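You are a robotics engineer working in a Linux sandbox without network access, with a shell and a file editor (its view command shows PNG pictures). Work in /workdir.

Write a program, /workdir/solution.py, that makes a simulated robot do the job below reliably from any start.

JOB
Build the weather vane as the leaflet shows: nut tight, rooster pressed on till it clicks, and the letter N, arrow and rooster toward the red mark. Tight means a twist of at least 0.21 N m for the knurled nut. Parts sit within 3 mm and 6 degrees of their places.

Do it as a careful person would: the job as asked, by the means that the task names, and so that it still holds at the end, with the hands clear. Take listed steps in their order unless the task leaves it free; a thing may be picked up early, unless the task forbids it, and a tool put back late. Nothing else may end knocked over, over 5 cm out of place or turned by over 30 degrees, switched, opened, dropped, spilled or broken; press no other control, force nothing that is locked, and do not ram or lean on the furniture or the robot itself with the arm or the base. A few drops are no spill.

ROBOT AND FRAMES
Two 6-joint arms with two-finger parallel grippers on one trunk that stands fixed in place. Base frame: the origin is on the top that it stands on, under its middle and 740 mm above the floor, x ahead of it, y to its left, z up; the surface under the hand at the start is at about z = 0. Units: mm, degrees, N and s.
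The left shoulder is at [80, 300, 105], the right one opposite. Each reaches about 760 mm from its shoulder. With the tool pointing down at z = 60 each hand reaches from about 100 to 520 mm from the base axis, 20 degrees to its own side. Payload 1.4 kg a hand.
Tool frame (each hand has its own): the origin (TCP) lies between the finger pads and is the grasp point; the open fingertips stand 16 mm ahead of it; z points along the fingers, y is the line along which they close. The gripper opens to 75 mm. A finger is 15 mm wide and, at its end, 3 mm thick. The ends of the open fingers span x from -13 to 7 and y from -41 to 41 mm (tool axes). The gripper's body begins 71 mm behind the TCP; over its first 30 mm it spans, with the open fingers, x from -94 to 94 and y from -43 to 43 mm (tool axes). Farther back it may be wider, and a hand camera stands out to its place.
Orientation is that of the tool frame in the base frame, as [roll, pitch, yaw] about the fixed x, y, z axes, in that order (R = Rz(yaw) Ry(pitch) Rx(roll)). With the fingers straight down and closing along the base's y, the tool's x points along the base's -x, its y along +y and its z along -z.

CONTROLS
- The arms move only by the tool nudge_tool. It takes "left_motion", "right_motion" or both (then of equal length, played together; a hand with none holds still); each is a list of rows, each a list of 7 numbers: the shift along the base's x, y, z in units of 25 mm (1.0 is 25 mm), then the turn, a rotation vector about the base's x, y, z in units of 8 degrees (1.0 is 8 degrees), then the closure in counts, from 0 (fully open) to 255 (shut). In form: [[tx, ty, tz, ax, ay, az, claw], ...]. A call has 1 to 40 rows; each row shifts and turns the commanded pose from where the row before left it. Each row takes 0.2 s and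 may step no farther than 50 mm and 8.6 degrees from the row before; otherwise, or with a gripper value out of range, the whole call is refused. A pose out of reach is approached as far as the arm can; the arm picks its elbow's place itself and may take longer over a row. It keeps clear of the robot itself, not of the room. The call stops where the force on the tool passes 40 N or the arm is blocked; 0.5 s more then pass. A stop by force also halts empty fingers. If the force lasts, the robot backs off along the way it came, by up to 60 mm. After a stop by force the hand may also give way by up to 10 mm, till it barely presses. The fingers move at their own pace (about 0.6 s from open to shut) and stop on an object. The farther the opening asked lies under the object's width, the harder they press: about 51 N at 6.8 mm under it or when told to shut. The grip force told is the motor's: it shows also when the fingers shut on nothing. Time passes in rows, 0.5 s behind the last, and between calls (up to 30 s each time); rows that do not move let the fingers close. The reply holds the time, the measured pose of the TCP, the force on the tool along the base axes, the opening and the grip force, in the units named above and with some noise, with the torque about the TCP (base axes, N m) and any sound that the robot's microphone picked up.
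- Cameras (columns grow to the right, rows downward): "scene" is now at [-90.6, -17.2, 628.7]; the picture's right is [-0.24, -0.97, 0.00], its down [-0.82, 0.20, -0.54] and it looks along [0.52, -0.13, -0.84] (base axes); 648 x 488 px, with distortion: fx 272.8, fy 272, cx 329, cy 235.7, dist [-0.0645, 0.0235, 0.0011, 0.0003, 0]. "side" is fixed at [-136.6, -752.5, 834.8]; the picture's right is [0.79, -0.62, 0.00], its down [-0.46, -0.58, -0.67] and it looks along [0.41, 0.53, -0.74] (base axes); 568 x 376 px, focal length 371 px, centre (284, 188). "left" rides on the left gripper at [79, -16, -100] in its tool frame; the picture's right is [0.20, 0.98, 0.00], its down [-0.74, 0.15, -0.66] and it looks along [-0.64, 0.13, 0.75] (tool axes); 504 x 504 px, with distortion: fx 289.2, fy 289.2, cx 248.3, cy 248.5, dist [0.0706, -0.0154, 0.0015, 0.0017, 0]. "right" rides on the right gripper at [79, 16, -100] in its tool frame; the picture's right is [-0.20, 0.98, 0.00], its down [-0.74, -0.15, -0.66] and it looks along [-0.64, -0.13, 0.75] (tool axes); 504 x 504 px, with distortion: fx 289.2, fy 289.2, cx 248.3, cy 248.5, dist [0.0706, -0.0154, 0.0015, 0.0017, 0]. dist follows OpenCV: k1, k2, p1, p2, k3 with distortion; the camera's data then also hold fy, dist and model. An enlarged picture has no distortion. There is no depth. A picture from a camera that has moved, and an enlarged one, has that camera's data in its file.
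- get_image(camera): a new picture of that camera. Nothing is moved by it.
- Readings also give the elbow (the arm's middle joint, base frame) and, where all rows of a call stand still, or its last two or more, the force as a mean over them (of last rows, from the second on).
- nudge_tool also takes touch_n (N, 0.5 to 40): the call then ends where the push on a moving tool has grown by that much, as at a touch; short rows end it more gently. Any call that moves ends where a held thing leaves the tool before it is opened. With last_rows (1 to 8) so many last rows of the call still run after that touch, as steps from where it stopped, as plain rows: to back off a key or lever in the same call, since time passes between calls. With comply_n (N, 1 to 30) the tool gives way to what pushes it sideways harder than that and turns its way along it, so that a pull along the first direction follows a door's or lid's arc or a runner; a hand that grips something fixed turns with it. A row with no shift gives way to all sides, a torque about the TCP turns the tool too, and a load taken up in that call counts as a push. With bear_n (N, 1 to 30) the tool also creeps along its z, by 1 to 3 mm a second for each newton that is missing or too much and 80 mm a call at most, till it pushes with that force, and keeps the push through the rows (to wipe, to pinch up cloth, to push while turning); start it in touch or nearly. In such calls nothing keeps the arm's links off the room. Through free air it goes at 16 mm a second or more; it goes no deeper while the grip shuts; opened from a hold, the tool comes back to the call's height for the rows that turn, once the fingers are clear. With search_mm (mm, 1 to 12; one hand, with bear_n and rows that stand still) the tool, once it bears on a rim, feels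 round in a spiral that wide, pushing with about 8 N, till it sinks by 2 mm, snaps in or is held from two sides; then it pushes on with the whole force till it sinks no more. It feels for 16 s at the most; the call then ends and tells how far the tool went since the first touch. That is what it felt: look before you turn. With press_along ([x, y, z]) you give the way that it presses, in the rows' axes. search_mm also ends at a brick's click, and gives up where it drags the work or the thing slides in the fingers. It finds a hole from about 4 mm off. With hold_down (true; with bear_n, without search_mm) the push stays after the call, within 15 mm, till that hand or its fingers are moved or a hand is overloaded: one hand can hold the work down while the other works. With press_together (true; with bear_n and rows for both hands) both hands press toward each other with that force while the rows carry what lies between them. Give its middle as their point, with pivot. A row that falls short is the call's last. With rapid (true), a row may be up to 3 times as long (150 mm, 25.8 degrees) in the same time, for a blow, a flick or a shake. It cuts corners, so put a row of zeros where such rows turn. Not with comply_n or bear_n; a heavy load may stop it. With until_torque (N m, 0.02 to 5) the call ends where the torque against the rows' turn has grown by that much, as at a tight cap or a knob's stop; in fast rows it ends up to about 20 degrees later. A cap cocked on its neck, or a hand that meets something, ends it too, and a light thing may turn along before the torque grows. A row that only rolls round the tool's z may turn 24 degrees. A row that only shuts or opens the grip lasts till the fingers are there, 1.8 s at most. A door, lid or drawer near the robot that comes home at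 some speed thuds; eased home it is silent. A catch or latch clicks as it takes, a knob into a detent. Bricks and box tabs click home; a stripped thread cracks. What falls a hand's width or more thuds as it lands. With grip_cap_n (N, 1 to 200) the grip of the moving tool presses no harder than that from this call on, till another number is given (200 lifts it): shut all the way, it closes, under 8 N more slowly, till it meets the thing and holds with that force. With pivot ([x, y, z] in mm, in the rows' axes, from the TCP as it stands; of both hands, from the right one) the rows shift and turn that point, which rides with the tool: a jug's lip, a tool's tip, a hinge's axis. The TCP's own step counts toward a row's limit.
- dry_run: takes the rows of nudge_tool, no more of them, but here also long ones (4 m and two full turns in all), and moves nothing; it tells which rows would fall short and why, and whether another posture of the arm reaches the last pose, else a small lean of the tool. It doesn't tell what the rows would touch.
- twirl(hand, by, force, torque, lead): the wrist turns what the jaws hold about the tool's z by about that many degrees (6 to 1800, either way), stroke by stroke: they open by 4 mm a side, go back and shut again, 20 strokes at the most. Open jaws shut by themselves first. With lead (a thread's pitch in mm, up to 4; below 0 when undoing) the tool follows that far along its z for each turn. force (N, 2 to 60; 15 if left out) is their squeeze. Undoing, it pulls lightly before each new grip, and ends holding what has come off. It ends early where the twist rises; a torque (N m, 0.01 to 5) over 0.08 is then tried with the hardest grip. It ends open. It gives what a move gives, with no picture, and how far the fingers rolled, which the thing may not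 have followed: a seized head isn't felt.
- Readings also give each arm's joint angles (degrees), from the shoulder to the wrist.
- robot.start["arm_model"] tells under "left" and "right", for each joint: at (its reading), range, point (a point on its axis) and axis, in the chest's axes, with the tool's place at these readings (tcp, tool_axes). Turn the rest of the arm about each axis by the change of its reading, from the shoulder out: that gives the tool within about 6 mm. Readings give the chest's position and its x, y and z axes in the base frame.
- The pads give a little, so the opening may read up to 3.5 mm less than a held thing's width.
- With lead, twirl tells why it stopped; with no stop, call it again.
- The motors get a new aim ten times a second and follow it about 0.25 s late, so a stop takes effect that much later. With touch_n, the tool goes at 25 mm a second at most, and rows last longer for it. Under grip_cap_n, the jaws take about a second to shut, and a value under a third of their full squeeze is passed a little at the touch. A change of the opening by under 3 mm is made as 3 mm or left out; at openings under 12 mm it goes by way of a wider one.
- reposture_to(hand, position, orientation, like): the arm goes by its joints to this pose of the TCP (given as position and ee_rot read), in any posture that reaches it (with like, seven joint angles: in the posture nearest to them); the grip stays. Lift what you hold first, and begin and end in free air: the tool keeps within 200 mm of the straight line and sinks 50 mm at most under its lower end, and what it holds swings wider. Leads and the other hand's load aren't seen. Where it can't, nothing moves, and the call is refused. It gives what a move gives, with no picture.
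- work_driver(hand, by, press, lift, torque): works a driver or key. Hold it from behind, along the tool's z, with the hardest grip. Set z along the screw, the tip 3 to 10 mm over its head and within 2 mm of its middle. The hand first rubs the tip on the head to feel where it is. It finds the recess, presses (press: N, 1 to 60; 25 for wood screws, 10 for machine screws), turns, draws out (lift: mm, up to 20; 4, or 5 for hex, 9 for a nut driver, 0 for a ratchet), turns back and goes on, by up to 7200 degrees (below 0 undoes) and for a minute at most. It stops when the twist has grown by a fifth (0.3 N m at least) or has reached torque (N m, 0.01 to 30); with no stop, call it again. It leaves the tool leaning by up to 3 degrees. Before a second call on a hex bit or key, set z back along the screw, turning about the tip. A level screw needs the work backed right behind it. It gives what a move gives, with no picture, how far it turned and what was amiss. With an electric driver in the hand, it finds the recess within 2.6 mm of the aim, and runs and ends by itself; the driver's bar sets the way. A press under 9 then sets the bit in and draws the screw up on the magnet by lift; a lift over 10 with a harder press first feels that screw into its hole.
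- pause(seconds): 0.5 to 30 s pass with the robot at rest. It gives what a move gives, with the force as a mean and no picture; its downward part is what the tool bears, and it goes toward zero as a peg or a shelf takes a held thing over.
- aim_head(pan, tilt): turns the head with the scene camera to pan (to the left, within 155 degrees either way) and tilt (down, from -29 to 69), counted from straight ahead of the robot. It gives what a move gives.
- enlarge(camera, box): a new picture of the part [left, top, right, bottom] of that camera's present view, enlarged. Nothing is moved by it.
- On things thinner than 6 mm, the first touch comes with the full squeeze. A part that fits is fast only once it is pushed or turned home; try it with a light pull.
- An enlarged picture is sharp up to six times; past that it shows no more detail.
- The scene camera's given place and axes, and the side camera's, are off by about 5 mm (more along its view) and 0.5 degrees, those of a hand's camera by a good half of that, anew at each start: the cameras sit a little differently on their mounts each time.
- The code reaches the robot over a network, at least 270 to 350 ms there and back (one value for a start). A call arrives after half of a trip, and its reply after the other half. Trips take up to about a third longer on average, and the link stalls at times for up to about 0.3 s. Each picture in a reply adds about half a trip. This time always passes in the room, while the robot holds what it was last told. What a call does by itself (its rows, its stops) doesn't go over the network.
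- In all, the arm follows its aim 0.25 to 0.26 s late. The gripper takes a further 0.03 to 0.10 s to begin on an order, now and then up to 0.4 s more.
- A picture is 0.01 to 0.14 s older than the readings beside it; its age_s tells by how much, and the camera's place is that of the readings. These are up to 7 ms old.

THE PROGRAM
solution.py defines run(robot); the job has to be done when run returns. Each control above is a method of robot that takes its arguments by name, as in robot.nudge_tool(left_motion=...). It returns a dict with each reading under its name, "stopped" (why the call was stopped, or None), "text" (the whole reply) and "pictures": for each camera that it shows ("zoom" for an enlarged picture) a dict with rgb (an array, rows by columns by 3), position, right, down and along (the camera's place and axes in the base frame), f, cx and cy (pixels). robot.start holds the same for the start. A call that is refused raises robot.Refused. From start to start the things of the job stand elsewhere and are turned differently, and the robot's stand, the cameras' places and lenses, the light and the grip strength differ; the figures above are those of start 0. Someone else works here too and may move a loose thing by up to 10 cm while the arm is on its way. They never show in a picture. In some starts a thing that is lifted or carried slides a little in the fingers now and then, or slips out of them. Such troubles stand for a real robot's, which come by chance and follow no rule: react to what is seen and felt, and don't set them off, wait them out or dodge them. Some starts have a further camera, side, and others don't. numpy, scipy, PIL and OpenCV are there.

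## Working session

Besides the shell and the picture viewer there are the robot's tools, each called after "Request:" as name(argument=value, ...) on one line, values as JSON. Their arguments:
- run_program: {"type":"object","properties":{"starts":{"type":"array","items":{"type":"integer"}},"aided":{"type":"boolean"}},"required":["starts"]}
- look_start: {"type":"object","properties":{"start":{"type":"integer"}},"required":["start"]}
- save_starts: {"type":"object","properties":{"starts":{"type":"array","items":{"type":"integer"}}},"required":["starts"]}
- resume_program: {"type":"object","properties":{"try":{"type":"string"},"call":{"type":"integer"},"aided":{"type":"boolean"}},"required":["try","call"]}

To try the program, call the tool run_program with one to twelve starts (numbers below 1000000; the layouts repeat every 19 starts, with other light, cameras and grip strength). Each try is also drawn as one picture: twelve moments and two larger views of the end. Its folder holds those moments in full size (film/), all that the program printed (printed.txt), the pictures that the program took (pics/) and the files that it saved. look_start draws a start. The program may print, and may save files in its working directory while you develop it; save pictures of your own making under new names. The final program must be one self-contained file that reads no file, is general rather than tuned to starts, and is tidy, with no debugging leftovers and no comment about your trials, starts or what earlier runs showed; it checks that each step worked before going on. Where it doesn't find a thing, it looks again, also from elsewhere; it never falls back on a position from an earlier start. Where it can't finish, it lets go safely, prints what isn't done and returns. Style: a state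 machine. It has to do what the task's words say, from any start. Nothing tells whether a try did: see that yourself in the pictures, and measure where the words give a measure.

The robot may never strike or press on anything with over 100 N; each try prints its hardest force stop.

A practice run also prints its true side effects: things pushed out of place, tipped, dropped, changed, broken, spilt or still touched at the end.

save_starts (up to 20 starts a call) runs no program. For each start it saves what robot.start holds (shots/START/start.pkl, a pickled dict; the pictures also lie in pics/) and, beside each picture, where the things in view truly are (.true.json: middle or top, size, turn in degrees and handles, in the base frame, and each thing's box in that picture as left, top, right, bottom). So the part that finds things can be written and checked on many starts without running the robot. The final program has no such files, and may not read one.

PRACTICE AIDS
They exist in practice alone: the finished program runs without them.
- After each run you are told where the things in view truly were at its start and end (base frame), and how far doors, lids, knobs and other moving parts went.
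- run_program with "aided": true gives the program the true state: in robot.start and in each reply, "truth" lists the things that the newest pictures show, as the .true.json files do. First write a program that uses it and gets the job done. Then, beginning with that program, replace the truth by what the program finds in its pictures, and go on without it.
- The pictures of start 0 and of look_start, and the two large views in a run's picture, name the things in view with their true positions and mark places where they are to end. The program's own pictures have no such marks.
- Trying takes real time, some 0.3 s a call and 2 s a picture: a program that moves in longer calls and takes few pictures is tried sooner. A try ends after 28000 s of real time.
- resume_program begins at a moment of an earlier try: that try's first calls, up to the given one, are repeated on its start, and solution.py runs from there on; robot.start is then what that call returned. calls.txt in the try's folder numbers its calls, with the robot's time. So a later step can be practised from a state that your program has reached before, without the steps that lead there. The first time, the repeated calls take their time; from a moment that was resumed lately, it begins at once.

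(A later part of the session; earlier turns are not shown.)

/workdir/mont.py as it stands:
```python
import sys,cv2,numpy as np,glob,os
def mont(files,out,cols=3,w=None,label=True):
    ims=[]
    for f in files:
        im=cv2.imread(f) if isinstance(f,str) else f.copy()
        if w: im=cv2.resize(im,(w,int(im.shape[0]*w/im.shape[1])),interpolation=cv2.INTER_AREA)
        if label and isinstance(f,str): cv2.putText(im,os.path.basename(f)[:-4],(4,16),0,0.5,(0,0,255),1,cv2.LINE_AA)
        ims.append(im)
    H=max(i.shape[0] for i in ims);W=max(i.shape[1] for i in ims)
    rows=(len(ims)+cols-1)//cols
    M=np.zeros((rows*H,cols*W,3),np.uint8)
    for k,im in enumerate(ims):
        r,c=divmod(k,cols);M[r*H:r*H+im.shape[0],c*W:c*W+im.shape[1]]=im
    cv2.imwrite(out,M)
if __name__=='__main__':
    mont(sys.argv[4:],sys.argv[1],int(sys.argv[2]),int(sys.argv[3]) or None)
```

Request:
run_program(starts=[193,194,195,196,197,198,199,200,201,202,203,204], aided=false)

```text
start 193: the program ran to its end; ended at 1284 s after 645 calls; force stops 0; side effects: none; picture: runs/055_start193/film.png
truly, at the start (base frame, mm): vane mast middle [279.0, 31.0, 115.0], turned -41.0 degrees; spacer sleeve middle [210.0, -169.0, 13.0], turned -178.0 degrees; large copper ball middle [688.0, -493.0, 25.0], turned -100.0 degrees; compass cross middle [571.0, -286.0, 12.0], turned 120.0 degrees; north letter middle [137.0, 35.0, 41.0], turned -41.0 degrees; east letter middle [228.0, -43.0, 41.0], turned -41.0 degrees; south letter middle [92.0, 74.0, 41.0], turned -41.0 degrees; west letter middle [182.0, -4.0, 41.0], turned -41.0 degrees; small copper ball middle [304.0, -348.0, 16.0], turned -85.0 degrees; vane arrow middle [457.0, 29.0, 23.0], turned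 -145.0 degrees; knurled nut middle [393.0, -574.0, 7.0], turned 8.0 degrees; copper rooster middle [174.0, 122.0, 70.0], turned -41.0 degrees; porch watering can middle [382.0, 382.0, 151.0], turned -40.0 degrees; arrow stand middle [304.0, 120.0, 16.0], turned -45.0 degrees; letter holder middle [189.0, 49.0, 22.0], turned -41.0 degrees; weather vane leaflet middle [828.0, -169.0, 133.0], turned -38.0 degrees
truly, at the end (base frame, mm): vane mast middle [417.0, -148.0, 128.0], turned -43.0 degrees; spacer sleeve middle [418.0, -148.0, 73.0], turned 124.0 degrees; large copper ball middle [417.0, -148.0, 111.0], turned -45.0 degrees; compass cross middle [417.0, -148.0, 148.0], turned 135.0 degrees; north letter middle [477.0, -209.0, 169.0], turned -45.0 degrees; east letter middle [357.0, -208.0, 169.0], turned 45.0 degrees; south letter middle [358.0, -88.0, 169.0], turned -45.0 degrees; west letter middle [477.0, -89.0, 169.0], turned -135.0 degrees; small copper ball middle [417.0, -148.0, 176.0], turned -42.0 degrees; vane arrow middle [422.0, -153.0, 229.0], turned -46.0 degrees; knurled nut middle [417.0, -148.0, 199.0], turned 66.0 degrees; copper rooster middle [411.0, -142.0, 296.0], turned -46.0 degrees; porch watering can middle [382.0, 382.0, 151.0], turned -40.0 degrees; arrow stand middle [304.0, 120.0, 16.0], turned -45.0 degrees; letter holder middle [190.0, 51.0, 22.0], turned -40.0 degrees
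pick: the large ball is not where it was

start 194: the program ran to its end; ended at 1678 s after 823 calls; force stops 0; side effects: none; picture: runs/055_start194/film.png
truly, at the start (base frame, mm): vane mast middle [311.0, -141.0, 115.0], turned -57.0 degrees; spacer sleeve middle [220.0, -764.0, 13.0], turned 177.0 degrees; large copper ball middle [260.0, -405.0, 25.0], turned 5.0 degrees; compass cross middle [370.0, -603.0, 12.0], turned 11.0 degrees; north letter middle [176.0, -97.0, 41.0], turned -57.0 degrees; east letter middle [241.0, -198.0, 41.0], turned -57.0 degrees; south letter middle [144.0, -47.0, 41.0], turned -57.0 degrees; west letter middle [209.0, -147.0, 41.0], turned -57.0 degrees; small copper ball middle [107.0, -512.0, 16.0], turned -86.0 degrees; vane arrow middle [508.0, -182.0, 23.0], turned -115.0 degrees; knurled nut middle [330.0, -807.0, 7.0], turned -126.0 degrees; copper rooster middle [236.0, -24.0, 70.0], turned -57.0 degrees; arrow stand middle [441.0, -51.0, 16.0], turned -78.0 degrees; letter holder middle [230.0, -98.0, 22.0], turned -57.0 degrees; porch watering can middle [740.0, 100.0, 151.0], turned -85.0 degrees; weather vane leaflet middle [718.0, -591.0, 133.0], turned -86.0 degrees
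truly, at the end (base frame, mm): vane mast middle [390.0, -300.0, 128.0], turned -90.0 degrees; spacer sleeve middle [390.0, -300.0, 73.0], turned -106.0 degrees; large copper ball middle [390.0, -300.0, 111.0], turned -173.0 degrees; compass cross middle [390.0, -300.0, 148.0], turned 90.0 degrees; north letter middle [390.0, -384.0, 169.0], turned -90.0 degrees; east letter middle [305.0, -299.0, 169.0], turned 0.0 degrees; south letter middle [390.0, -215.0, 169.0], turned -90.0 degrees; west letter middle [475.0, -300.0, 169.0], turned 180.0 degrees; small copper ball middle [390.0, -299.0, 176.0], turned 16.0 degrees; vane arrow middle [390.0, -306.0, 229.0], turned -90.0 degrees; knurled nut middle [390.0, -300.0, 199.0], turned -85.0 degrees; copper rooster middle [390.0, -291.0, 296.0], turned -90.0 degrees
insert: the large ball does not go in

start 195: the program ran to its end; ended at 1435 s after 722 calls; force stops 0; side effects: none; picture: runs/055_start195/film.png
truly, at the start (base frame, mm): vane mast middle [331.0, -62.0, 115.0], turned -98.0 degrees; spacer sleeve middle [227.0, -223.0, 13.0], turned -88.0 degrees; large copper ball middle [186.0, -587.0, 25.0], turned 31.0 degrees; compass cross middle [360.0, -498.0, 12.0], turned 100.0 degrees; north letter middle [258.0, 60.0, 41.0], turned -98.0 degrees; east letter middle [240.0, -59.0, 41.0], turned -98.0 degrees; south letter middle [266.0, 119.0, 41.0], turned -98.0 degrees; west letter middle [249.0, 1.0, 41.0], turned -98.0 degrees; small copper ball middle [275.0, -680.0, 16.0], turned -79.0 degrees; vane arrow middle [535.0, 59.0, 23.0], turned -91.0 degrees; knurled nut middle [43.0, -445.0, 7.0], turned -15.0 degrees; copper rooster middle [351.0, 76.0, 70.0], turned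 -98.0 degrees; arrow stand middle [450.0, 20.0, 16.0], turned -90.0 degrees; weather vane leaflet middle [668.0, -461.0, 133.0], turned -86.0 degrees; letter holder middle [298.0, 24.0, 22.0], turned -98.0 degrees; porch watering can middle [690.0, 150.0, 151.0], turned -85.0 degrees
truly, at the end (base frame, mm): vane mast middle [340.0, -250.0, 128.0], turned 180.0 degrees; spacer sleeve middle [340.0, -249.0, 73.0], turned -143.0 degrees; large copper ball middle [340.0, -250.0, 111.0], turned 110.0 degrees; compass cross middle [340.0, -250.0, 148.0], turned 90.0 degrees; north letter middle [340.0, -335.0, 169.0], turned -90.0 degrees; east letter middle [256.0, -250.0, 169.0], turned 0.0 degrees; south letter middle [341.0, -165.0, 169.0], turned -91.0 degrees; west letter middle [425.0, -251.0, 169.0], turned 180.0 degrees; small copper ball middle [340.0, -250.0, 176.0], turned -1.0 degrees; vane arrow middle [340.0, -257.0, 229.0], turned -90.0 degrees; knurled nut middle [340.0, -250.0, 199.0], turned 26.0 degrees; copper rooster middle [340.0, -241.0, 296.0], turned -90.0 degrees
pick: the S is not where it was

start 196: the program ran to its end; ended at 1328 s after 641 calls; force stops 0; side effects: none; picture: runs/055_start196/film.png
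truly, at the start (base frame, mm): vane mast middle [327.0, 29.0, 115.0], turned -73.0 degrees; spacer sleeve middle [181.0, -587.0, 13.0], turned -16.0 degrees; large copper ball middle [127.0, -672.0, 25.0], turned 161.0 degrees; compass cross middle [345.0, -443.0, 12.0], turned 166.0 degrees; north letter middle [209.0, 109.0, 41.0], turned -73.0 degrees; east letter middle [244.0, -6.0, 41.0], turned -73.0 degrees; south letter middle [192.0, 166.0, 41.0], turned -73.0 degrees; west letter middle [226.0, 52.0, 41.0], turned -73.0 degrees; small copper ball middle [274.0, -151.0, 16.0], turned 102.0 degrees; vane arrow middle [584.0, 95.0, 23.0], turned -81.0 degrees; knurled nut middle [262.0, -287.0, 7.0], turned 178.0 degrees; copper rooster middle [287.0, 163.0, 70.0], turned -73.0 degrees; letter holder middle [261.0, 93.0, 22.0], turned -73.0 degrees; arrow stand middle [500.0, 70.0, 16.0], turned -90.0 degrees; weather vane leaflet middle [629.0, -530.0, 133.0], turned -100.0 degrees; porch watering can middle [740.0, 200.0, 151.0], turned -85.0 degrees
truly, at the end (base frame, mm): vane mast middle [390.0, -200.0, 128.0], turned -89.0 degrees; spacer sleeve middle [391.0, -200.0, 73.0], turned 74.0 degrees; large copper ball middle [390.0, -199.0, 111.0], turned -103.0 degrees; compass cross middle [390.0, -200.0, 148.0], turned 180.0 degrees; north letter middle [389.0, -285.0, 169.0], turned -90.0 degrees; east letter middle [305.0, -199.0, 169.0], turned 0.0 degrees; south letter middle [391.0, -115.0, 169.0], turned -90.0 degrees; west letter middle [475.0, -201.0, 169.0], turned 179.0 degrees; small copper ball middle [390.0, -200.0, 176.0], turned 172.0 degrees; vane arrow middle [390.0, -206.0, 229.0], turned -90.0 degrees; knurled nut middle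 [390.0, -200.0, 199.0], turned -157.0 degrees; copper rooster middle [391.0, -191.0, 296.0], turned -91.0 degrees; weather vane leaflet middle [629.0, -530.0, 133.0], turned -100.0 degrees
carry: the arrow slipped out of the fingers

start 197: the program ran to its end; ended at 1496 s after 711 calls; force stops 0; side effects: none; picture: runs/055_start197/film.png
truly, at the start (base frame, mm): vane mast middle [268.0, 372.0, 115.0], turned -101.0 degrees; spacer sleeve middle [247.0, 175.0, 13.0], turned 52.0 degrees; large copper ball middle [140.0, 139.0, 25.0], turned -111.0 degrees; compass cross middle [361.0, -42.0, 12.0], turned -90.0 degrees; north letter middle [200.0, 497.0, 41.0], turned -101.0 degrees; east letter middle [178.0, 379.0, 41.0], turned -101.0 degrees; south letter middle [211.0, 556.0, 41.0], turned -101.0 degrees; west letter middle [189.0, 438.0, 41.0], turned -101.0 degrees; small copper ball middle [241.0, 97.0, 16.0], turned 46.0 degrees; vane arrow middle [490.0, 387.0, 23.0], turned -80.0 degrees; knurled nut middle [191.0, -235.0, 7.0], turned 118.0 degrees; copper rooster middle [294.0, 509.0, 70.0], turned -101.0 degrees; letter holder middle [239.0, 459.0, 22.0], turned -101.0 degrees; weather vane leaflet middle [606.0, -110.0, 133.0], turned -93.0 degrees; arrow stand middle [424.0, 503.0, 16.0], turned -71.0 degrees
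truly, at the end (base frame, mm): vane mast middle [390.0, 200.0, 128.0], turned -89.0 degrees; spacer sleeve middle [390.0, 201.0, 73.0], turned 104.0 degrees; large copper ball middle [391.0, 200.0, 111.0], turned -106.0 degrees; compass cross middle [390.0, 200.0, 148.0], turned 0.0 degrees; north letter middle [390.0, 115.0, 169.0], turned -91.0 degrees; east letter middle [305.0, 200.0, 169.0], turned 0.0 degrees; south letter middle [390.0, 284.0, 169.0], turned -90.0 degrees; west letter middle [475.0, 199.0, 169.0], turned 180.0 degrees; small copper ball middle [390.0, 199.0, 176.0], turned 71.0 degrees; vane arrow middle [391.0, 194.0, 229.0], turned -89.0 degrees; knurled nut middle [390.0, 200.0, 199.0], turned 159.0 degrees; copper rooster middle [390.0, 209.0, 296.0], turned -89.0 degrees; letter holder middle [238.0, 459.0, 22.0], turned -101.0 degrees; arrow stand middle [424.0, 503.0, 16.0], turned -71.0 degrees
carry: the E slipped out of the fingers

start 198: the program ran to its end; ended at 1405 s after 704 calls; force stops 0; side effects: none; picture: runs/055_start198/film.png
truly, at the start (base frame, mm): vane mast middle [366.0, 111.0, 115.0], turned -84.0 degrees; spacer sleeve middle [389.0, -513.0, 13.0], turned -149.0 degrees; large copper ball middle [171.0, -436.0, 25.0], turned 154.0 degrees; compass cross middle [452.0, -281.0, 12.0], turned -39.0 degrees; north letter middle [265.0, 211.0, 41.0], turned -84.0 degrees; east letter middle [278.0, 92.0, 41.0], turned -84.0 degrees; south letter middle [258.0, 270.0, 41.0], turned -84.0 degrees; west letter middle [271.0, 151.0, 41.0], turned -84.0 degrees; small copper ball middle [154.0, -322.0, 16.0], turned 61.0 degrees; vane arrow middle [315.0, 12.0, 23.0], turned -176.0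 degrees; knurled nut middle [253.0, -275.0, 7.0], turned -66.0 degrees; copper rooster middle [351.0, 250.0, 70.0], turned -84.0 degrees; letter holder middle [313.0, 186.0, 22.0], turned -84.0 degrees; arrow stand middle [500.0, 170.0, 16.0], turned -90.0 degrees; weather vane leaflet middle [698.0, -452.0, 133.0], turned -90.0 degrees; porch watering can middle [740.0, 300.0, 151.0], turned -85.0 degrees
truly, at the end (base frame, mm): vane mast middle [390.0, -100.0, 128.0], turned -177.0 degrees; spacer sleeve middle [390.0, -100.0, 73.0], turned -85.0 degrees; large copper ball middle [390.0, -100.0, 111.0], turned -58.0 degrees; compass cross middle [390.0, -100.0, 148.0], turned 0.0 degrees; north letter middle [389.0, -185.0, 169.0], turned -91.0 degrees; east letter middle [305.0, -99.0, 169.0], turned 0.0 degrees; south letter middle [391.0, -15.0, 169.0], turned -90.0 degrees; west letter middle [475.0, -101.0, 169.0], turned 180.0 degrees; small copper ball middle [390.0, -100.0, 176.0], turned 163.0 degrees; vane arrow middle [390.0, -107.0, 229.0], turned -91.0 degrees; knurled nut middle [390.0, -100.0, 199.0], turned -99.0 degrees; copper rooster middle [390.0, -91.0, 296.0], turned -91.0 degrees; letter holder middle [310.0, 185.0, 22.0], turned -83.0 degrees
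pick: there is no room to take the small ball like this

start 199: the program ran to its end; ended at 1306 s after 665 calls; force stops 0; side effects: none; picture: runs/055_start199/film.png
truly, at the start (base frame, mm): vane mast middle [366.0, 63.0, 115.0], turned -77.0 degrees; spacer sleeve middle [275.0, -77.0, 13.0], turned -78.0 degrees; large copper ball middle [307.0, -560.0, 25.0], turned -151.0 degrees; compass cross middle [288.0, -260.0, 12.0], turned 33.0 degrees; north letter middle [253.0, 149.0, 41.0], turned -77.0 degrees; east letter middle [281.0, 32.0, 41.0], turned -77.0 degrees; south letter middle [239.0, 207.0, 41.0], turned -77.0 degrees; west letter middle [267.0, 90.0, 41.0], turned -77.0 degrees; small copper ball middle [461.0, -396.0, 16.0], turned -63.0 degrees; vane arrow middle [491.0, 136.0, 23.0], turned 109.0 degrees; knurled nut middle [261.0, -434.0, 7.0], turned -79.0 degrees; copper rooster middle [334.0, 198.0, 70.0], turned -77.0 degrees; letter holder middle [304.0, 130.0, 22.0], turned -77.0 degrees; weather vane leaflet middle [670.0, -293.0, 133.0], turned -104.0 degrees; arrow stand middle [543.0, 85.0, 16.0], turned -71.0 degrees; porch watering can middle [740.0, 300.0, 151.0], turned -85.0 degrees
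truly, at the end (base frame, mm): vane mast middle [390.0, -100.0, 128.0], turned -89.0 degrees; spacer sleeve middle [390.0, -100.0, 73.0], turned -99.0 degrees; large copper ball middle [390.0, -100.0, 111.0], turned -77.0 degrees; compass cross middle [390.0, -100.0, 148.0], turned 90.0 degrees; north letter middle [389.0, -185.0, 169.0], turned -90.0 degrees; east letter middle [305.0, -99.0, 169.0], turned 0.0 degrees; south letter middle [391.0, -15.0, 169.0], turned -90.0 degrees; west letter middle [475.0, -101.0, 169.0], turned 180.0 degrees; small copper ball middle [390.0, -100.0, 176.0], turned -21.0 degrees; vane arrow middle [391.0, -106.0, 229.0], turned -89.0 degrees; knurled nut middle [390.0, -100.0, 199.0], turned -23.0 degrees; copper rooster middle [390.0, -91.0, 296.0], turned -89.0 degrees; letter holder middle [304.0, 130.0, 22.0], turned -76.0 degrees

start 200: the program ran to its end; ended at 1609 s after 740 calls; force stops 0; side effects: none; picture: runs/055_start200/film.png
truly, at the start (base frame, mm): vane mast middle [392.0, 77.0, 115.0], turned -86.0 degrees; spacer sleeve middle [239.0, -69.0, 13.0], turned 88.0 degrees; large copper ball middle [498.0, -200.0, 25.0], turned 162.0 degrees; compass cross middle [292.0, -429.0, 12.0], turned -57.0 degrees; north letter middle [294.0, 180.0, 41.0], turned -86.0 degrees; east letter middle [303.0, 60.0, 41.0], turned -86.0 degrees; south letter middle [289.0, 240.0, 41.0], turned -86.0 degrees; west letter middle [299.0, 120.0, 41.0], turned -86.0 degrees; small copper ball middle [540.0, -286.0, 16.0], turned -19.0 degrees; vane arrow middle [517.0, 5.0, 23.0], turned 65.0 degrees; knurled nut middle [386.0, -255.0, 7.0], turned 118.0 degrees; copper rooster middle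 [382.0, 216.0, 70.0], turned -86.0 degrees; letter holder middle [341.0, 154.0, 22.0], turned -86.0 degrees; arrow stand middle [500.0, 170.0, 16.0], turned -90.0 degrees; weather vane leaflet middle [718.0, -416.0, 133.0], turned -88.0 degrees; porch watering can middle [740.0, 300.0, 151.0], turned -85.0 degrees
truly, at the end (base frame, mm): vane mast middle [390.0, -100.0, 128.0], turned 180.0 degrees; spacer sleeve middle [390.0, -101.0, 73.0], turned -19.0 degrees; large copper ball middle [390.0, -100.0, 111.0], turned 142.0 degrees; compass cross middle [390.0, -100.0, 148.0], turned 0.0 degrees; north letter middle [390.0, -185.0, 169.0], turned -90.0 degrees; east letter middle [305.0, -100.0, 169.0], turned 0.0 degrees; south letter middle [390.0, -15.0, 169.0], turned -90.0 degrees; west letter middle [475.0, -100.0, 169.0], turned 180.0 degrees; small copper ball middle [390.0, -100.0, 176.0], turned 15.0 degrees; vane arrow middle [391.0, -106.0, 229.0], turned -89.0 degrees; knurled nut middle [390.0, -100.0, 199.0], turned 58.0 degrees; copper rooster middle [390.0, -91.0, 296.0], turned -89.0 degrees; letter holder middle [341.0, 154.0, 22.0], turned -86.0 degrees
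carry: the sleeve slipped out of the fingers
carry: the E slipped out of the fingers

start 201: the program ran to its end; ended at 1451 s after 711 calls; force stops 0; side effects: none; picture: runs/055_start201/film.png
truly, at the start (base frame, mm): vane mast middle [297.0, 73.0, 115.0], turned -105.0 degrees; spacer sleeve middle [271.0, -612.0, 13.0], turned -115.0 degrees; large copper ball middle [171.0, -98.0, 25.0], turned 140.0 degrees; compass cross middle [426.0, -312.0, 12.0], turned -7.0 degrees; north letter middle [239.0, 203.0, 41.0], turned -105.0 degrees; east letter middle [208.0, 87.0, 41.0], turned -105.0 degrees; south letter middle [255.0, 261.0, 41.0], turned -105.0 degrees; west letter middle [223.0, 145.0, 41.0], turned -105.0 degrees; small copper ball middle [86.0, -610.0, 16.0], turned 69.0 degrees; vane arrow middle [518.0, -20.0, 23.0], turned -72.0 degrees; knurled nut middle [141.0, -405.0, 7.0], turned 32.0 degrees; copper rooster middle [334.0, 207.0, 70.0], turned -105.0 degrees; letter holder middle [275.0, 162.0, 22.0], turned -105.0 degrees; weather vane leaflet middle [663.0, -424.0, 133.0], turned -89.0 degrees; arrow stand middle [465.0, 25.0, 16.0], turned -68.0 degrees; porch watering can middle [690.0, 250.0, 151.0], turned -85.0 degrees
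truly, at the end (base frame, mm): vane mast middle [340.0, -150.0, 128.0], turned -179.0 degrees; spacer sleeve middle [340.0, -150.0, 73.0], turned -21.0 degrees; large copper ball middle [340.0, -149.0, 111.0], turned 166.0 degrees; compass cross middle [340.0, -150.0, 148.0], turned -1.0 degrees; north letter middle [339.0, -235.0, 169.0], turned -91.0 degrees; east letter middle [255.0, -149.0, 169.0], turned -1.0 degrees; south letter middle [341.0, -65.0, 169.0], turned -91.0 degrees; west letter middle [425.0, -151.0, 169.0], turned 179.0 degrees; small copper ball middle [340.0, -149.0, 176.0], turned -167.0 degrees; vane arrow middle [340.0, -156.0, 229.0], turned -89.0 degrees; knurled nut middle [340.0, -150.0, 199.0], turned 88.0 degrees; copper rooster middle [340.0, -141.0, 296.0], turned -89.0 degrees; letter holder middle [275.0, 163.0, 22.0], turned -105.0 degrees

start 202: the program ran to its end; ended at 1519 s after 734 calls; force stops 0; side effects: none; picture: runs/055_start202/film.png
truly, at the start (base frame, mm): vane mast middle [376.0, 272.0, 115.0], turned -71.0 degrees; spacer sleeve middle [167.0, 19.0, 13.0], turned -162.0 degrees; large copper ball middle [257.0, -216.0, 25.0], turned -55.0 degrees; compass cross middle [469.0, -113.0, 12.0], turned -16.0 degrees; north letter middle [255.0, 346.0, 41.0], turned -71.0 degrees; east letter middle [294.0, 233.0, 41.0], turned -71.0 degrees; south letter middle [235.0, 403.0, 41.0], turned -71.0 degrees; west letter middle [275.0, 289.0, 41.0], turned -71.0 degrees; vane arrow middle [273.0, 109.0, 24.0], turned -171.0 degrees; knurled nut middle [376.0, -351.0, 7.0], turned 106.0 degrees; copper rooster middle [331.0, 403.0, 70.0], turned -71.0 degrees; letter holder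 middle [307.0, 333.0, 22.0], turned -71.0 degrees; arrow stand middle [500.0, 320.0, 16.0], turned -90.0 degrees; weather vane leaflet middle [698.0, -220.0, 133.0], turned -90.0 degrees; porch watering can middle [740.0, 450.0, 151.0], turned -85.0 degrees
truly, at the end (base frame, mm): vane mast middle [390.0, 50.0, 128.0], turned -90.0 degrees; spacer sleeve middle [390.0, 50.0, 73.0], turned 161.0 degrees; large copper ball middle [390.0, 50.0, 111.0], turned -16.0 degrees; compass cross middle [390.0, 50.0, 148.0], turned -1.0 degrees; north letter middle [389.0, -35.0, 169.0], turned -91.0 degrees; east letter middle [305.0, 51.0, 169.0], turned -1.0 degrees; south letter middle [390.0, 135.0, 169.0], turned -91.0 degrees; west letter middle [475.0, 49.0, 169.0], turned -1.0 degrees; small copper ball middle [390.0, 50.0, 176.0], turned 169.0 degrees; vane arrow middle [390.0, 43.0, 229.0], turned -90.0 degrees; knurled nut middle [390.0, 50.0, 199.0], turned 149.0 degrees; copper rooster middle [390.0, 59.0, 296.0], turned -90.0 degrees; letter holder middle [307.0, 333.0, 22.0], turned -71.0 degrees; arrow stand middle [500.0, 320.0, 16.0], turned -90.0 degrees
pick: the small ball is not where it was
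pick: the arrow has moved

start 203: the program ran to its end; ended at 3401 s after 1944 calls; force stops 0; side effects: none; picture: runs/055_start203/film.png
truly, at the start (base frame, mm): vane mast middle [388.0, 126.0, 115.0], turned -81.0 degrees; spacer sleeve middle [307.0, -465.0, 13.0], turned -149.0 degrees; large copper ball middle [433.0, -286.0, 25.0], turned -65.0 degrees; compass cross middle [183.0, -98.0, 12.0], turned -19.0 degrees; north letter middle [282.0, 220.0, 41.0], turned -81.0 degrees; east letter middle [301.0, 102.0, 41.0], turned -81.0 degrees; south letter middle [272.0, 279.0, 41.0], turned -81.0 degrees; west letter middle [291.0, 161.0, 41.0], turned -81.0 degrees; small copper ball middle [251.0, -287.0, 16.0], turned 75.0 degrees; vane arrow middle [506.0, -12.0, 23.0], turned 103.0 degrees; knurled nut middle [399.0, -424.0, 7.0], turned -104.0 degrees; copper rooster middle [366.0, 263.0, 70.0], turned -81.0 degrees; letter holder middle [331.0, 198.0, 22.0], turned -81.0 degrees; arrow stand middle [500.0, 170.0, 16.0], turned -90.0 degrees; weather vane leaflet middle [669.0, -374.0, 133.0], turned -85.0 degrees; porch watering can middle [740.0, 300.0, 151.0], turned -85.0 degrees
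truly, at the end (base frame, mm): vane mast middle [390.0, -100.0, 128.0], turned -90.0 degrees; spacer sleeve middle [391.0, -100.0, 73.0], turned -83.0 degrees; large copper ball middle [391.0, -100.0, 111.0], turned -21.0 degrees; compass cross middle [391.0, -100.0, 148.0], turned 0.0 degrees; north letter middle [390.0, -185.0, 169.0], turned -90.0 degrees; east letter middle [306.0, -100.0, 169.0], turned 0.0 degrees; south letter middle [391.0, -15.0, 169.0], turned -90.0 degrees; west letter middle [476.0, -100.0, 169.0], turned 180.0 degrees; small copper ball middle [391.0, -100.0, 176.0], turned 138.0 degrees; vane arrow middle [390.0, -107.0, 229.0], turned -88.0 degrees; knurled nut middle [390.0, -100.0, 199.0], turned -75.0 degrees; copper rooster middle [389.0, -91.0, 296.0], turned -88.0 degrees; letter holder middle [331.0, 198.0, 22.0], turned -81.0 degrees
pick: the cross is not where it was
carry: the arrow slipped out of the fingers
point: the arrow does not stay at its heading
point: the arrow does not stay at its heading
point: the arrow does not stay at its heading
point: the arrow does not stay at its heading
point: the arrow does not stay at its heading
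point: the arrow does not stay at its heading
point: the arrow does not stay at its heading
point: the arrow does not stay at its heading
point: the arrow does not stay at its heading
point: the arrow does not stay at its heading
point: the arrow does not stay at its heading
point: the arrow does not stay at its heading
point: the arrow does not stay at its heading
point: the arrow does not stay at its heading
Not done: rooster

start 204: the program ran to its end; ended at 1794 s after 864 calls; force stops 0; side effects: none; picture: runs/055_start204/film.png
truly, at the start (base frame, mm): vane mast middle [351.0, 228.0, 115.0], turned -98.0 degrees; spacer sleeve middle [192.0, -322.0, 13.0], turned 118.0 degrees; large copper ball middle [246.0, -30.0, 25.0], turned 71.0 degrees; compass cross middle [475.0, -335.0, 12.0], turned -13.0 degrees; north letter middle [276.0, 349.0, 41.0], turned -98.0 degrees; east letter middle [260.0, 230.0, 41.0], turned -98.0 degrees; south letter middle [284.0, 408.0, 41.0], turned -98.0 degrees; west letter middle [268.0, 289.0, 41.0], turned -98.0 degrees; small copper ball middle [93.0, -85.0, 16.0], turned -118.0 degrees; vane arrow middle [517.0, 82.0, 26.0], turned -148.0 degrees; knurled nut middle [320.0, -363.0, 7.0], turned 169.0 degrees; copper rooster middle [369.0, 366.0, 70.0], turned -98.0 degrees; letter holder middle [317.0, 313.0, 22.0], turned -98.0 degrees; arrow stand middle [523.0, 218.0, 16.0], turned -110.0 degrees; weather vane leaflet middle [705.0, -299.0, 133.0], turned -88.0 degrees; porch watering can middle [740.0, 400.0, 151.0], turned -85.0 degrees
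truly, at the end (base frame, mm): vane mast middle [390.0, 0.0, 128.0], turned 180.0 degrees; spacer sleeve middle [390.0, 0.0, 73.0], turned -165.0 degrees; large copper ball middle [390.0, 0.0, 111.0], turned 60.0 degrees; compass cross middle [390.0, 0.0, 148.0], turned 0.0 degrees; north letter middle [389.0, -85.0, 169.0], turned -91.0 degrees; east letter middle [305.0, 1.0, 169.0], turned -1.0 degrees; south letter middle [391.0, 85.0, 169.0], turned -91.0 degrees; west letter middle [474.0, 0.0, 169.0], turned 180.0 degrees; small copper ball middle [389.0, 0.0, 176.0], turned 165.0 degrees; vane arrow middle [390.0, -7.0, 229.0], turned -90.0 degrees; knurled nut middle [390.0, 0.0, 199.0], turned -147.0 degrees; copper rooster middle [390.0, 9.0, 296.0], turned -90.0 degrees; letter holder middle [317.0, 313.0, 22.0], turned -98.0 degrees
pick: the sleeve is not where it was
pick: the arrow has moved
```

```bash
cd /workdir && grep -n "^PARTS" -B14 -A22 src/s25_parts.py src/s55_grips.py | cut -c1-190 | head -90; tail -40 runs/055_start203/calls.txt | cut -c1-200
```

```text
src/s55_grips.py-94-def on_mast(name, height, same, tipped, *families, **more):
src/s55_grips.py-95-    return Part(name, "mast", shift(z=height), MAST_TIP - height, same, tipped, *families, **more)
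src/s55_grips.py-96-
src/s55_grips.py-97-
src/s55_grips.py-98-def on_cross(name, bearing, turn, edges, same=(0,)):
src/s55_grips.py-99-    """A letter is held by its faces or by its edges, which lie at these two places along it."""
src/s55_grips.py-100-    return Part(name, "cross", spin(bearing) @ shift(85.2, 0, 18) @ spin(turn - bearing), 13, same, (90, -90),
src/s55_grips.py-101-                (heights(22, 16), (0, 180), range(-20, 72, 4), (4, 9), 6, 24, 30),
src/s55_grips.py-102-                (heights(17, x=np.mean(edges)), (90, 270), range(-20, 72, 4), (6, 10), np.ptp(edges), 15, 33, 0.3),
src/s55_grips.py-103-                awkward=all_round(6.2, (0, 0, 22), (0, 4, 29.8, 0), (0, -8.5, 10, 0), (np.mean(edges), 36, np.ptp(edges), 0),
src/s55_grips.py-104-                                  (14.5, 21.3, 42.3, 90), (-14.5, 21.3, 42.3, 90)))
src/s55_grips.py-105-
src/s55_grips.py-106-
src/s55_grips.py-107-TILTS = [*range(-30, 76, 4), *SIDEWAYS]
src/s55_grips.py:108:PARTS = {part.name: part for part in (
src/s55_grips.py-109-    Part("mast", "base", shift(z=55.5), 32, QUARTERS, [93.7],
src/s55_grips.py-110-         (heights(60, 45, 75, 90, 105), [0], range(24, 92, 4), (0, 10), 12, 28, 62),
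src/s55_grips.py-111-         awkward=[(heights(50, 80, 110), [0], (*SIDEWAYS[1:], -118), (10, 13), 12, 18, 62, 1)]),
src/s55_grips.py-112-    on_mast("sleeve", 5, ANY_TURN, (0, 90), (heights(16), [0], TILTS, [5], 28), awkward=end_to_end(25, 8)),
src/s55_grips.py-113-    on_mast("large ball", 30, ANY_TURN, (0, 35, 55, 72, 90), (heights(25), [0], TILTS, [3], 56), awkward=end_to_end(50.2, 0)),
src/s55_grips.py-114-    on_mast("cross", 80, QUARTERS, (0, 180), (heights(18), [0], TILTS, [11], 24.8),
src/s55_grips.py-115-            ([(45, 0, 4), (64, 0, 4)], (0, 180), (0, 20, 40, 140, 160, 180, 200), [11], 7.7, 24, 20, 1, False)),
src/s55_grips.py-116-    on_cross("S", 180, 0, (-14.9, 15)), on_cross("N", 0, 0, (-15, 15)),
src/s55_grips.py-117-    on_cross("W", 90, 90, (-20.2, 20.2), (0, 180)), on_cross("E", 270, 90, (-13.2, 14.8)),
src/s55_grips.py-118-    on_mast("small ball", 104, ANY_TURN, (0, 48, 70, 90), (heights(16), [0], TILTS, [5], 40), awkward=end_to_end(31.8, 2)),
src/s55_grips.py-119-    on_mast("nut", 142, ANY_TURN, (0, 90, 180), (heights(9), [0], TILTS, [12], 30.7, 24, 30),
src/s55_grips.py-120-            (heights(5), [90], range(-166, -103, 4), [12], 30.7, 20, 125, 0, False),
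src/s55_grips.py-121-            (heights(5), [270], range(122, 167, 4), [12], 30.7, 20, 142, 0, False), awkward=end_to_end(14, 8), one_way=True),
src/s55_grips.py-122-    on_mast("arrow", 150, (0,), (0, 90, -90), (heights(39), (90, 270), TILTS, [9], 21.8, 24, 40),
src/s55_grips.py-123-            (heights(22), (0, 180), TILTS, [6], 21.7, 24, 30, 0.3),
src/s55_grips.py-124-            ([(55, 0, 24), (-48, 0, 24)], (0, 180), range(-30, 50, 10), [6], 7.6, 24, 20, 1, False),
src/s55_grips.py-125-            awkward=all_round(7.6, (70, 0, 24), (40, 24, 7.6, 90), (-35, 24, 7.6, 90), (85, 24, 7.6, 90), (-95, 24, 37.8, 90))),
src/s55_grips.py-126-    Part("rooster", "arrow", shift(z=46), 12, (0,), (90, -90),
src/s55_grips.py-127-         (heights(40, 33, 47, 27), (0, 180), range(22, 80, 2), (4, 9, 14), 8, 24, 50),
src/s55_grips.py-128-         ([(23, 0, 70), (-27, 0, 72)], (0, 180), range(-20, 70, 10), [8], 8, 24, 30, 1, False),
src/s55_grips.py-129-         awkward=all_round(7.9, (0, 0, 40), (22.1, 64, 19.5, 12), (0, 39, 32, 90), (0, -7, 14, 0), (0, 3, 25.9, 0)),
src/s55_grips.py-130-         skews=(-8, -4, 4, 8)))}
1905 3337.9 s nudge_tool
1906 3338.3 s enlarge
1907 3341.2 s nudge_tool
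1908 3343.1 s nudge_tool
1909 3343.5 s enlarge
1910 3345.6 s nudge_tool
1911 3346.7 s nudge_tool
1912 3348.6 s nudge_tool
1913 3350.3 s nudge_tool
1914 3350.7 s enlarge
1915 3353.6 s nudge_tool
1916 3355.5 s nudge_tool
1917 3355.8 s enlarge
1918 3358.2 s nudge_tool
1919 3359.5 s nudge_tool
1920 3360.6 s nudge_tool
1921 3362.6 s nudge_tool
1922 3364.2 s nudge_tool
1923 3364.7 s enlarge
1924 3367.4 s nudge_tool
1925 3369.3 s nudge_tool
1926 3369.7 s enlarge
1927 3371.8 s nudge_tool
1928 3372.9 s nudge_tool
1929 3374.1 s nudge_tool
1930 3375.9 s nudge_tool
1931 3377.6 s nudge_tool
1932 3378.0 s enlarge
1933 3380.5 s nudge_tool
1934 3382.6 s nudge_tool
1935 3383.0 s enlarge
1936 3385.2 s nudge_tool
1937 3386.3 s nudge_tool
1938 3388.2 s nudge_tool
1939 3390.0 s nudge_tool
1940 3390.4 s enlarge
1941 3392.5 s nudge_tool
1942 3393.7 s nudge_tool
1943 3395.9 s nudge_tool
1944 3400.4 s nudge_tool
```

View /workdir/runs/055_start203/film.png

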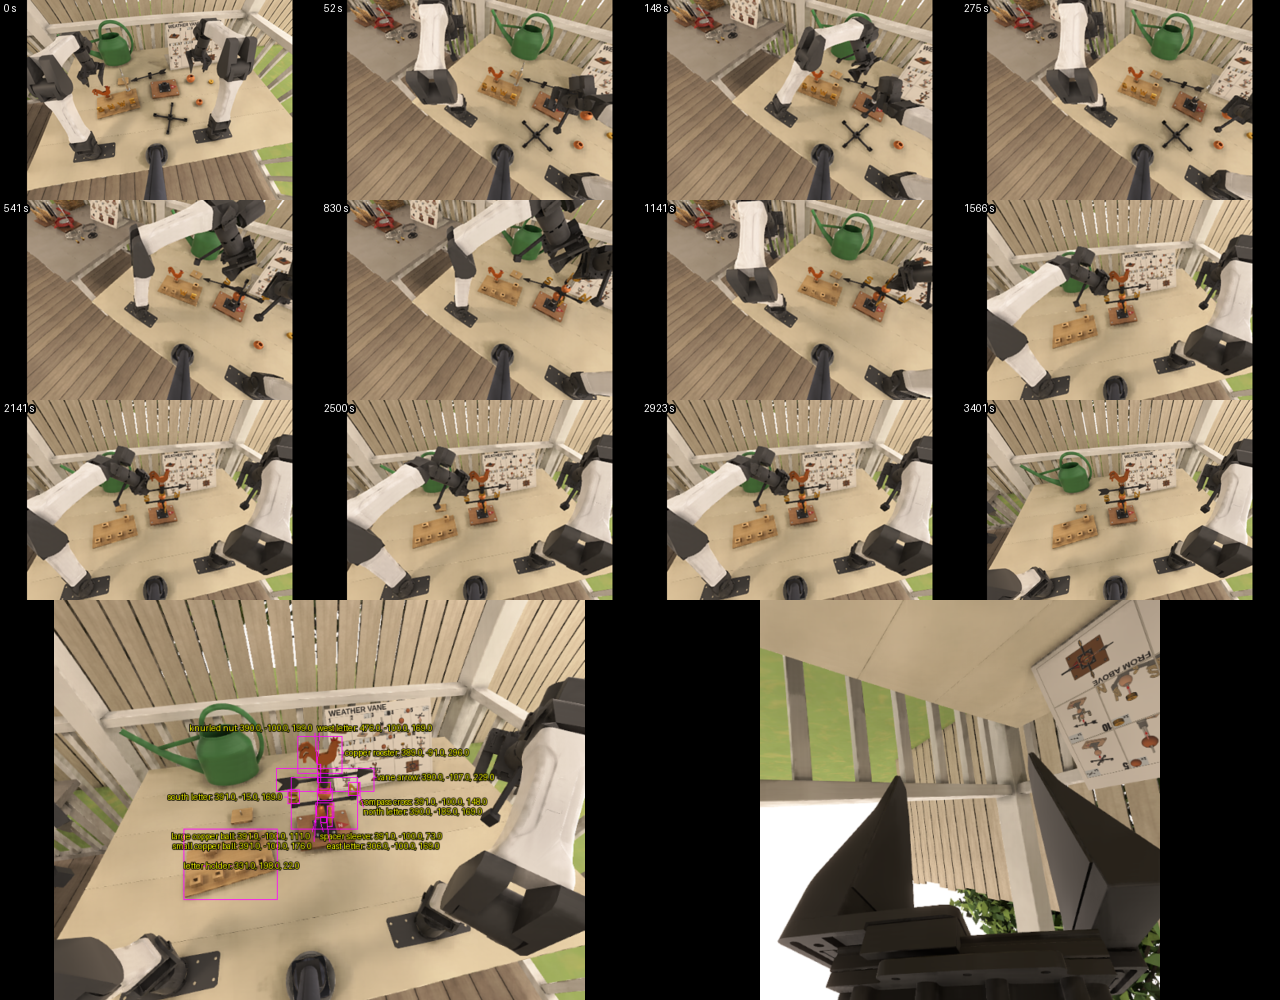

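```bash
cd /workdir && ls runs/055_start203/pics | wc -l; ls runs/055_start203/pics/*.png | tail -8; ls runs/055_start203; python3 mont.py v/a.png 3 420 $(ls runs/055_start203/pics/*.png | tail -6); grep -n "def push" -A22 src/s50_rig.py; grep -n "def settle" -A18 src/s50_rig.py
```

```text
1080
runs/055_start203/pics/965_zoom.png
runs/055_start203/pics/970_zoom.png
runs/055_start203/pics/973_zoom.png
runs/055_start203/pics/979_zoom.png
runs/055_start203/pics/983_zoom.png
runs/055_start203/pics/988_zoom.png
runs/055_start203/pics/991_zoom.png
runs/055_start203/pics/997_zoom.png
calls.txt
film
film.png
pics
printed.txt
solution.py
69:    def push(self, arm, *poses, mm=15, degrees=5, **options):
70-        """Moves the aim straight from pose to pose, whether or not the soft arm can follow."""
71-        return self.play(arm, eased([arm.aim] + [arm.reading_for(where) for where in poses], mm, degrees), **options)
72-
73-    def glide(self, arm, *poses, **options):
74-        """Moves a tool that is in free air straight from pose to pose, making up for what it trails its aim."""
75-        arm.aim = arm.read
76-        return self.push(arm, *poses, **options)
77-
78-    def relax(self, arm):
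79-        """Takes back what the aim has been pushed beyond the tool."""
80-        self.play(arm, eased([arm.aim, arm.read], 8, 3))
81-
82-    def settle(self, arm, where, mm=1.0, tries=4):
83-        """Corrects for sag and friction until the tool rests at the pose."""
84-        wound = np.zeros(6)
85-        for _ in range(tries):
86-            off = difference(arm.reading_for(where), arm.read)
87-            if norm(off[:3]) < mm and norm(off[3:]) < 0.7 * mm:
88-                break
89-            if "out of reach" in self.glide(arm, where)["text"] and norm(difference(where, arm.pose())[:3]) > 2.5:
90-                raise Trouble(f"the {arm.hand} arm does not reach")
91-            wound += difference(arm.aim, arm.read)
82:    def settle(self, arm, where, mm=1.0, tries=4):
83-        """Corrects for sag and friction until the tool rests at the pose."""
84-        wound = np.zeros(6)
85-        for _ in range(tries):
86-            off = difference(arm.reading_for(where), arm.read)
87-            if norm(off[:3]) < mm and norm(off[3:]) < 0.7 * mm:
88-                break
89-            if "out of reach" in self.glide(arm, where)["text"] and norm(difference(where, arm.pose())[:3]) > 2.5:
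90-                raise Trouble(f"the {arm.hand} arm does not reach")
91-            wound += difference(arm.aim, arm.read)
92-            if norm(wound[:3]) > 10 or dot(arm.force, unit(off[:3])) < -15:
93-                arm.aim = moved(arm.read, wound)
94-                raise Trouble(f"something is in the way of the {arm.hand} hand")
95-
96-    def solids(self, *without):
97-        return [solid for thing in self.things.values() if thing not in without for solid in thing.solids()] + [self.fence]
98-
99-    def space(self, arm, gap=None, postures=()):
100-        """The room for this arm's travel, with what it holds; the other arm is going to take the postures."""
```

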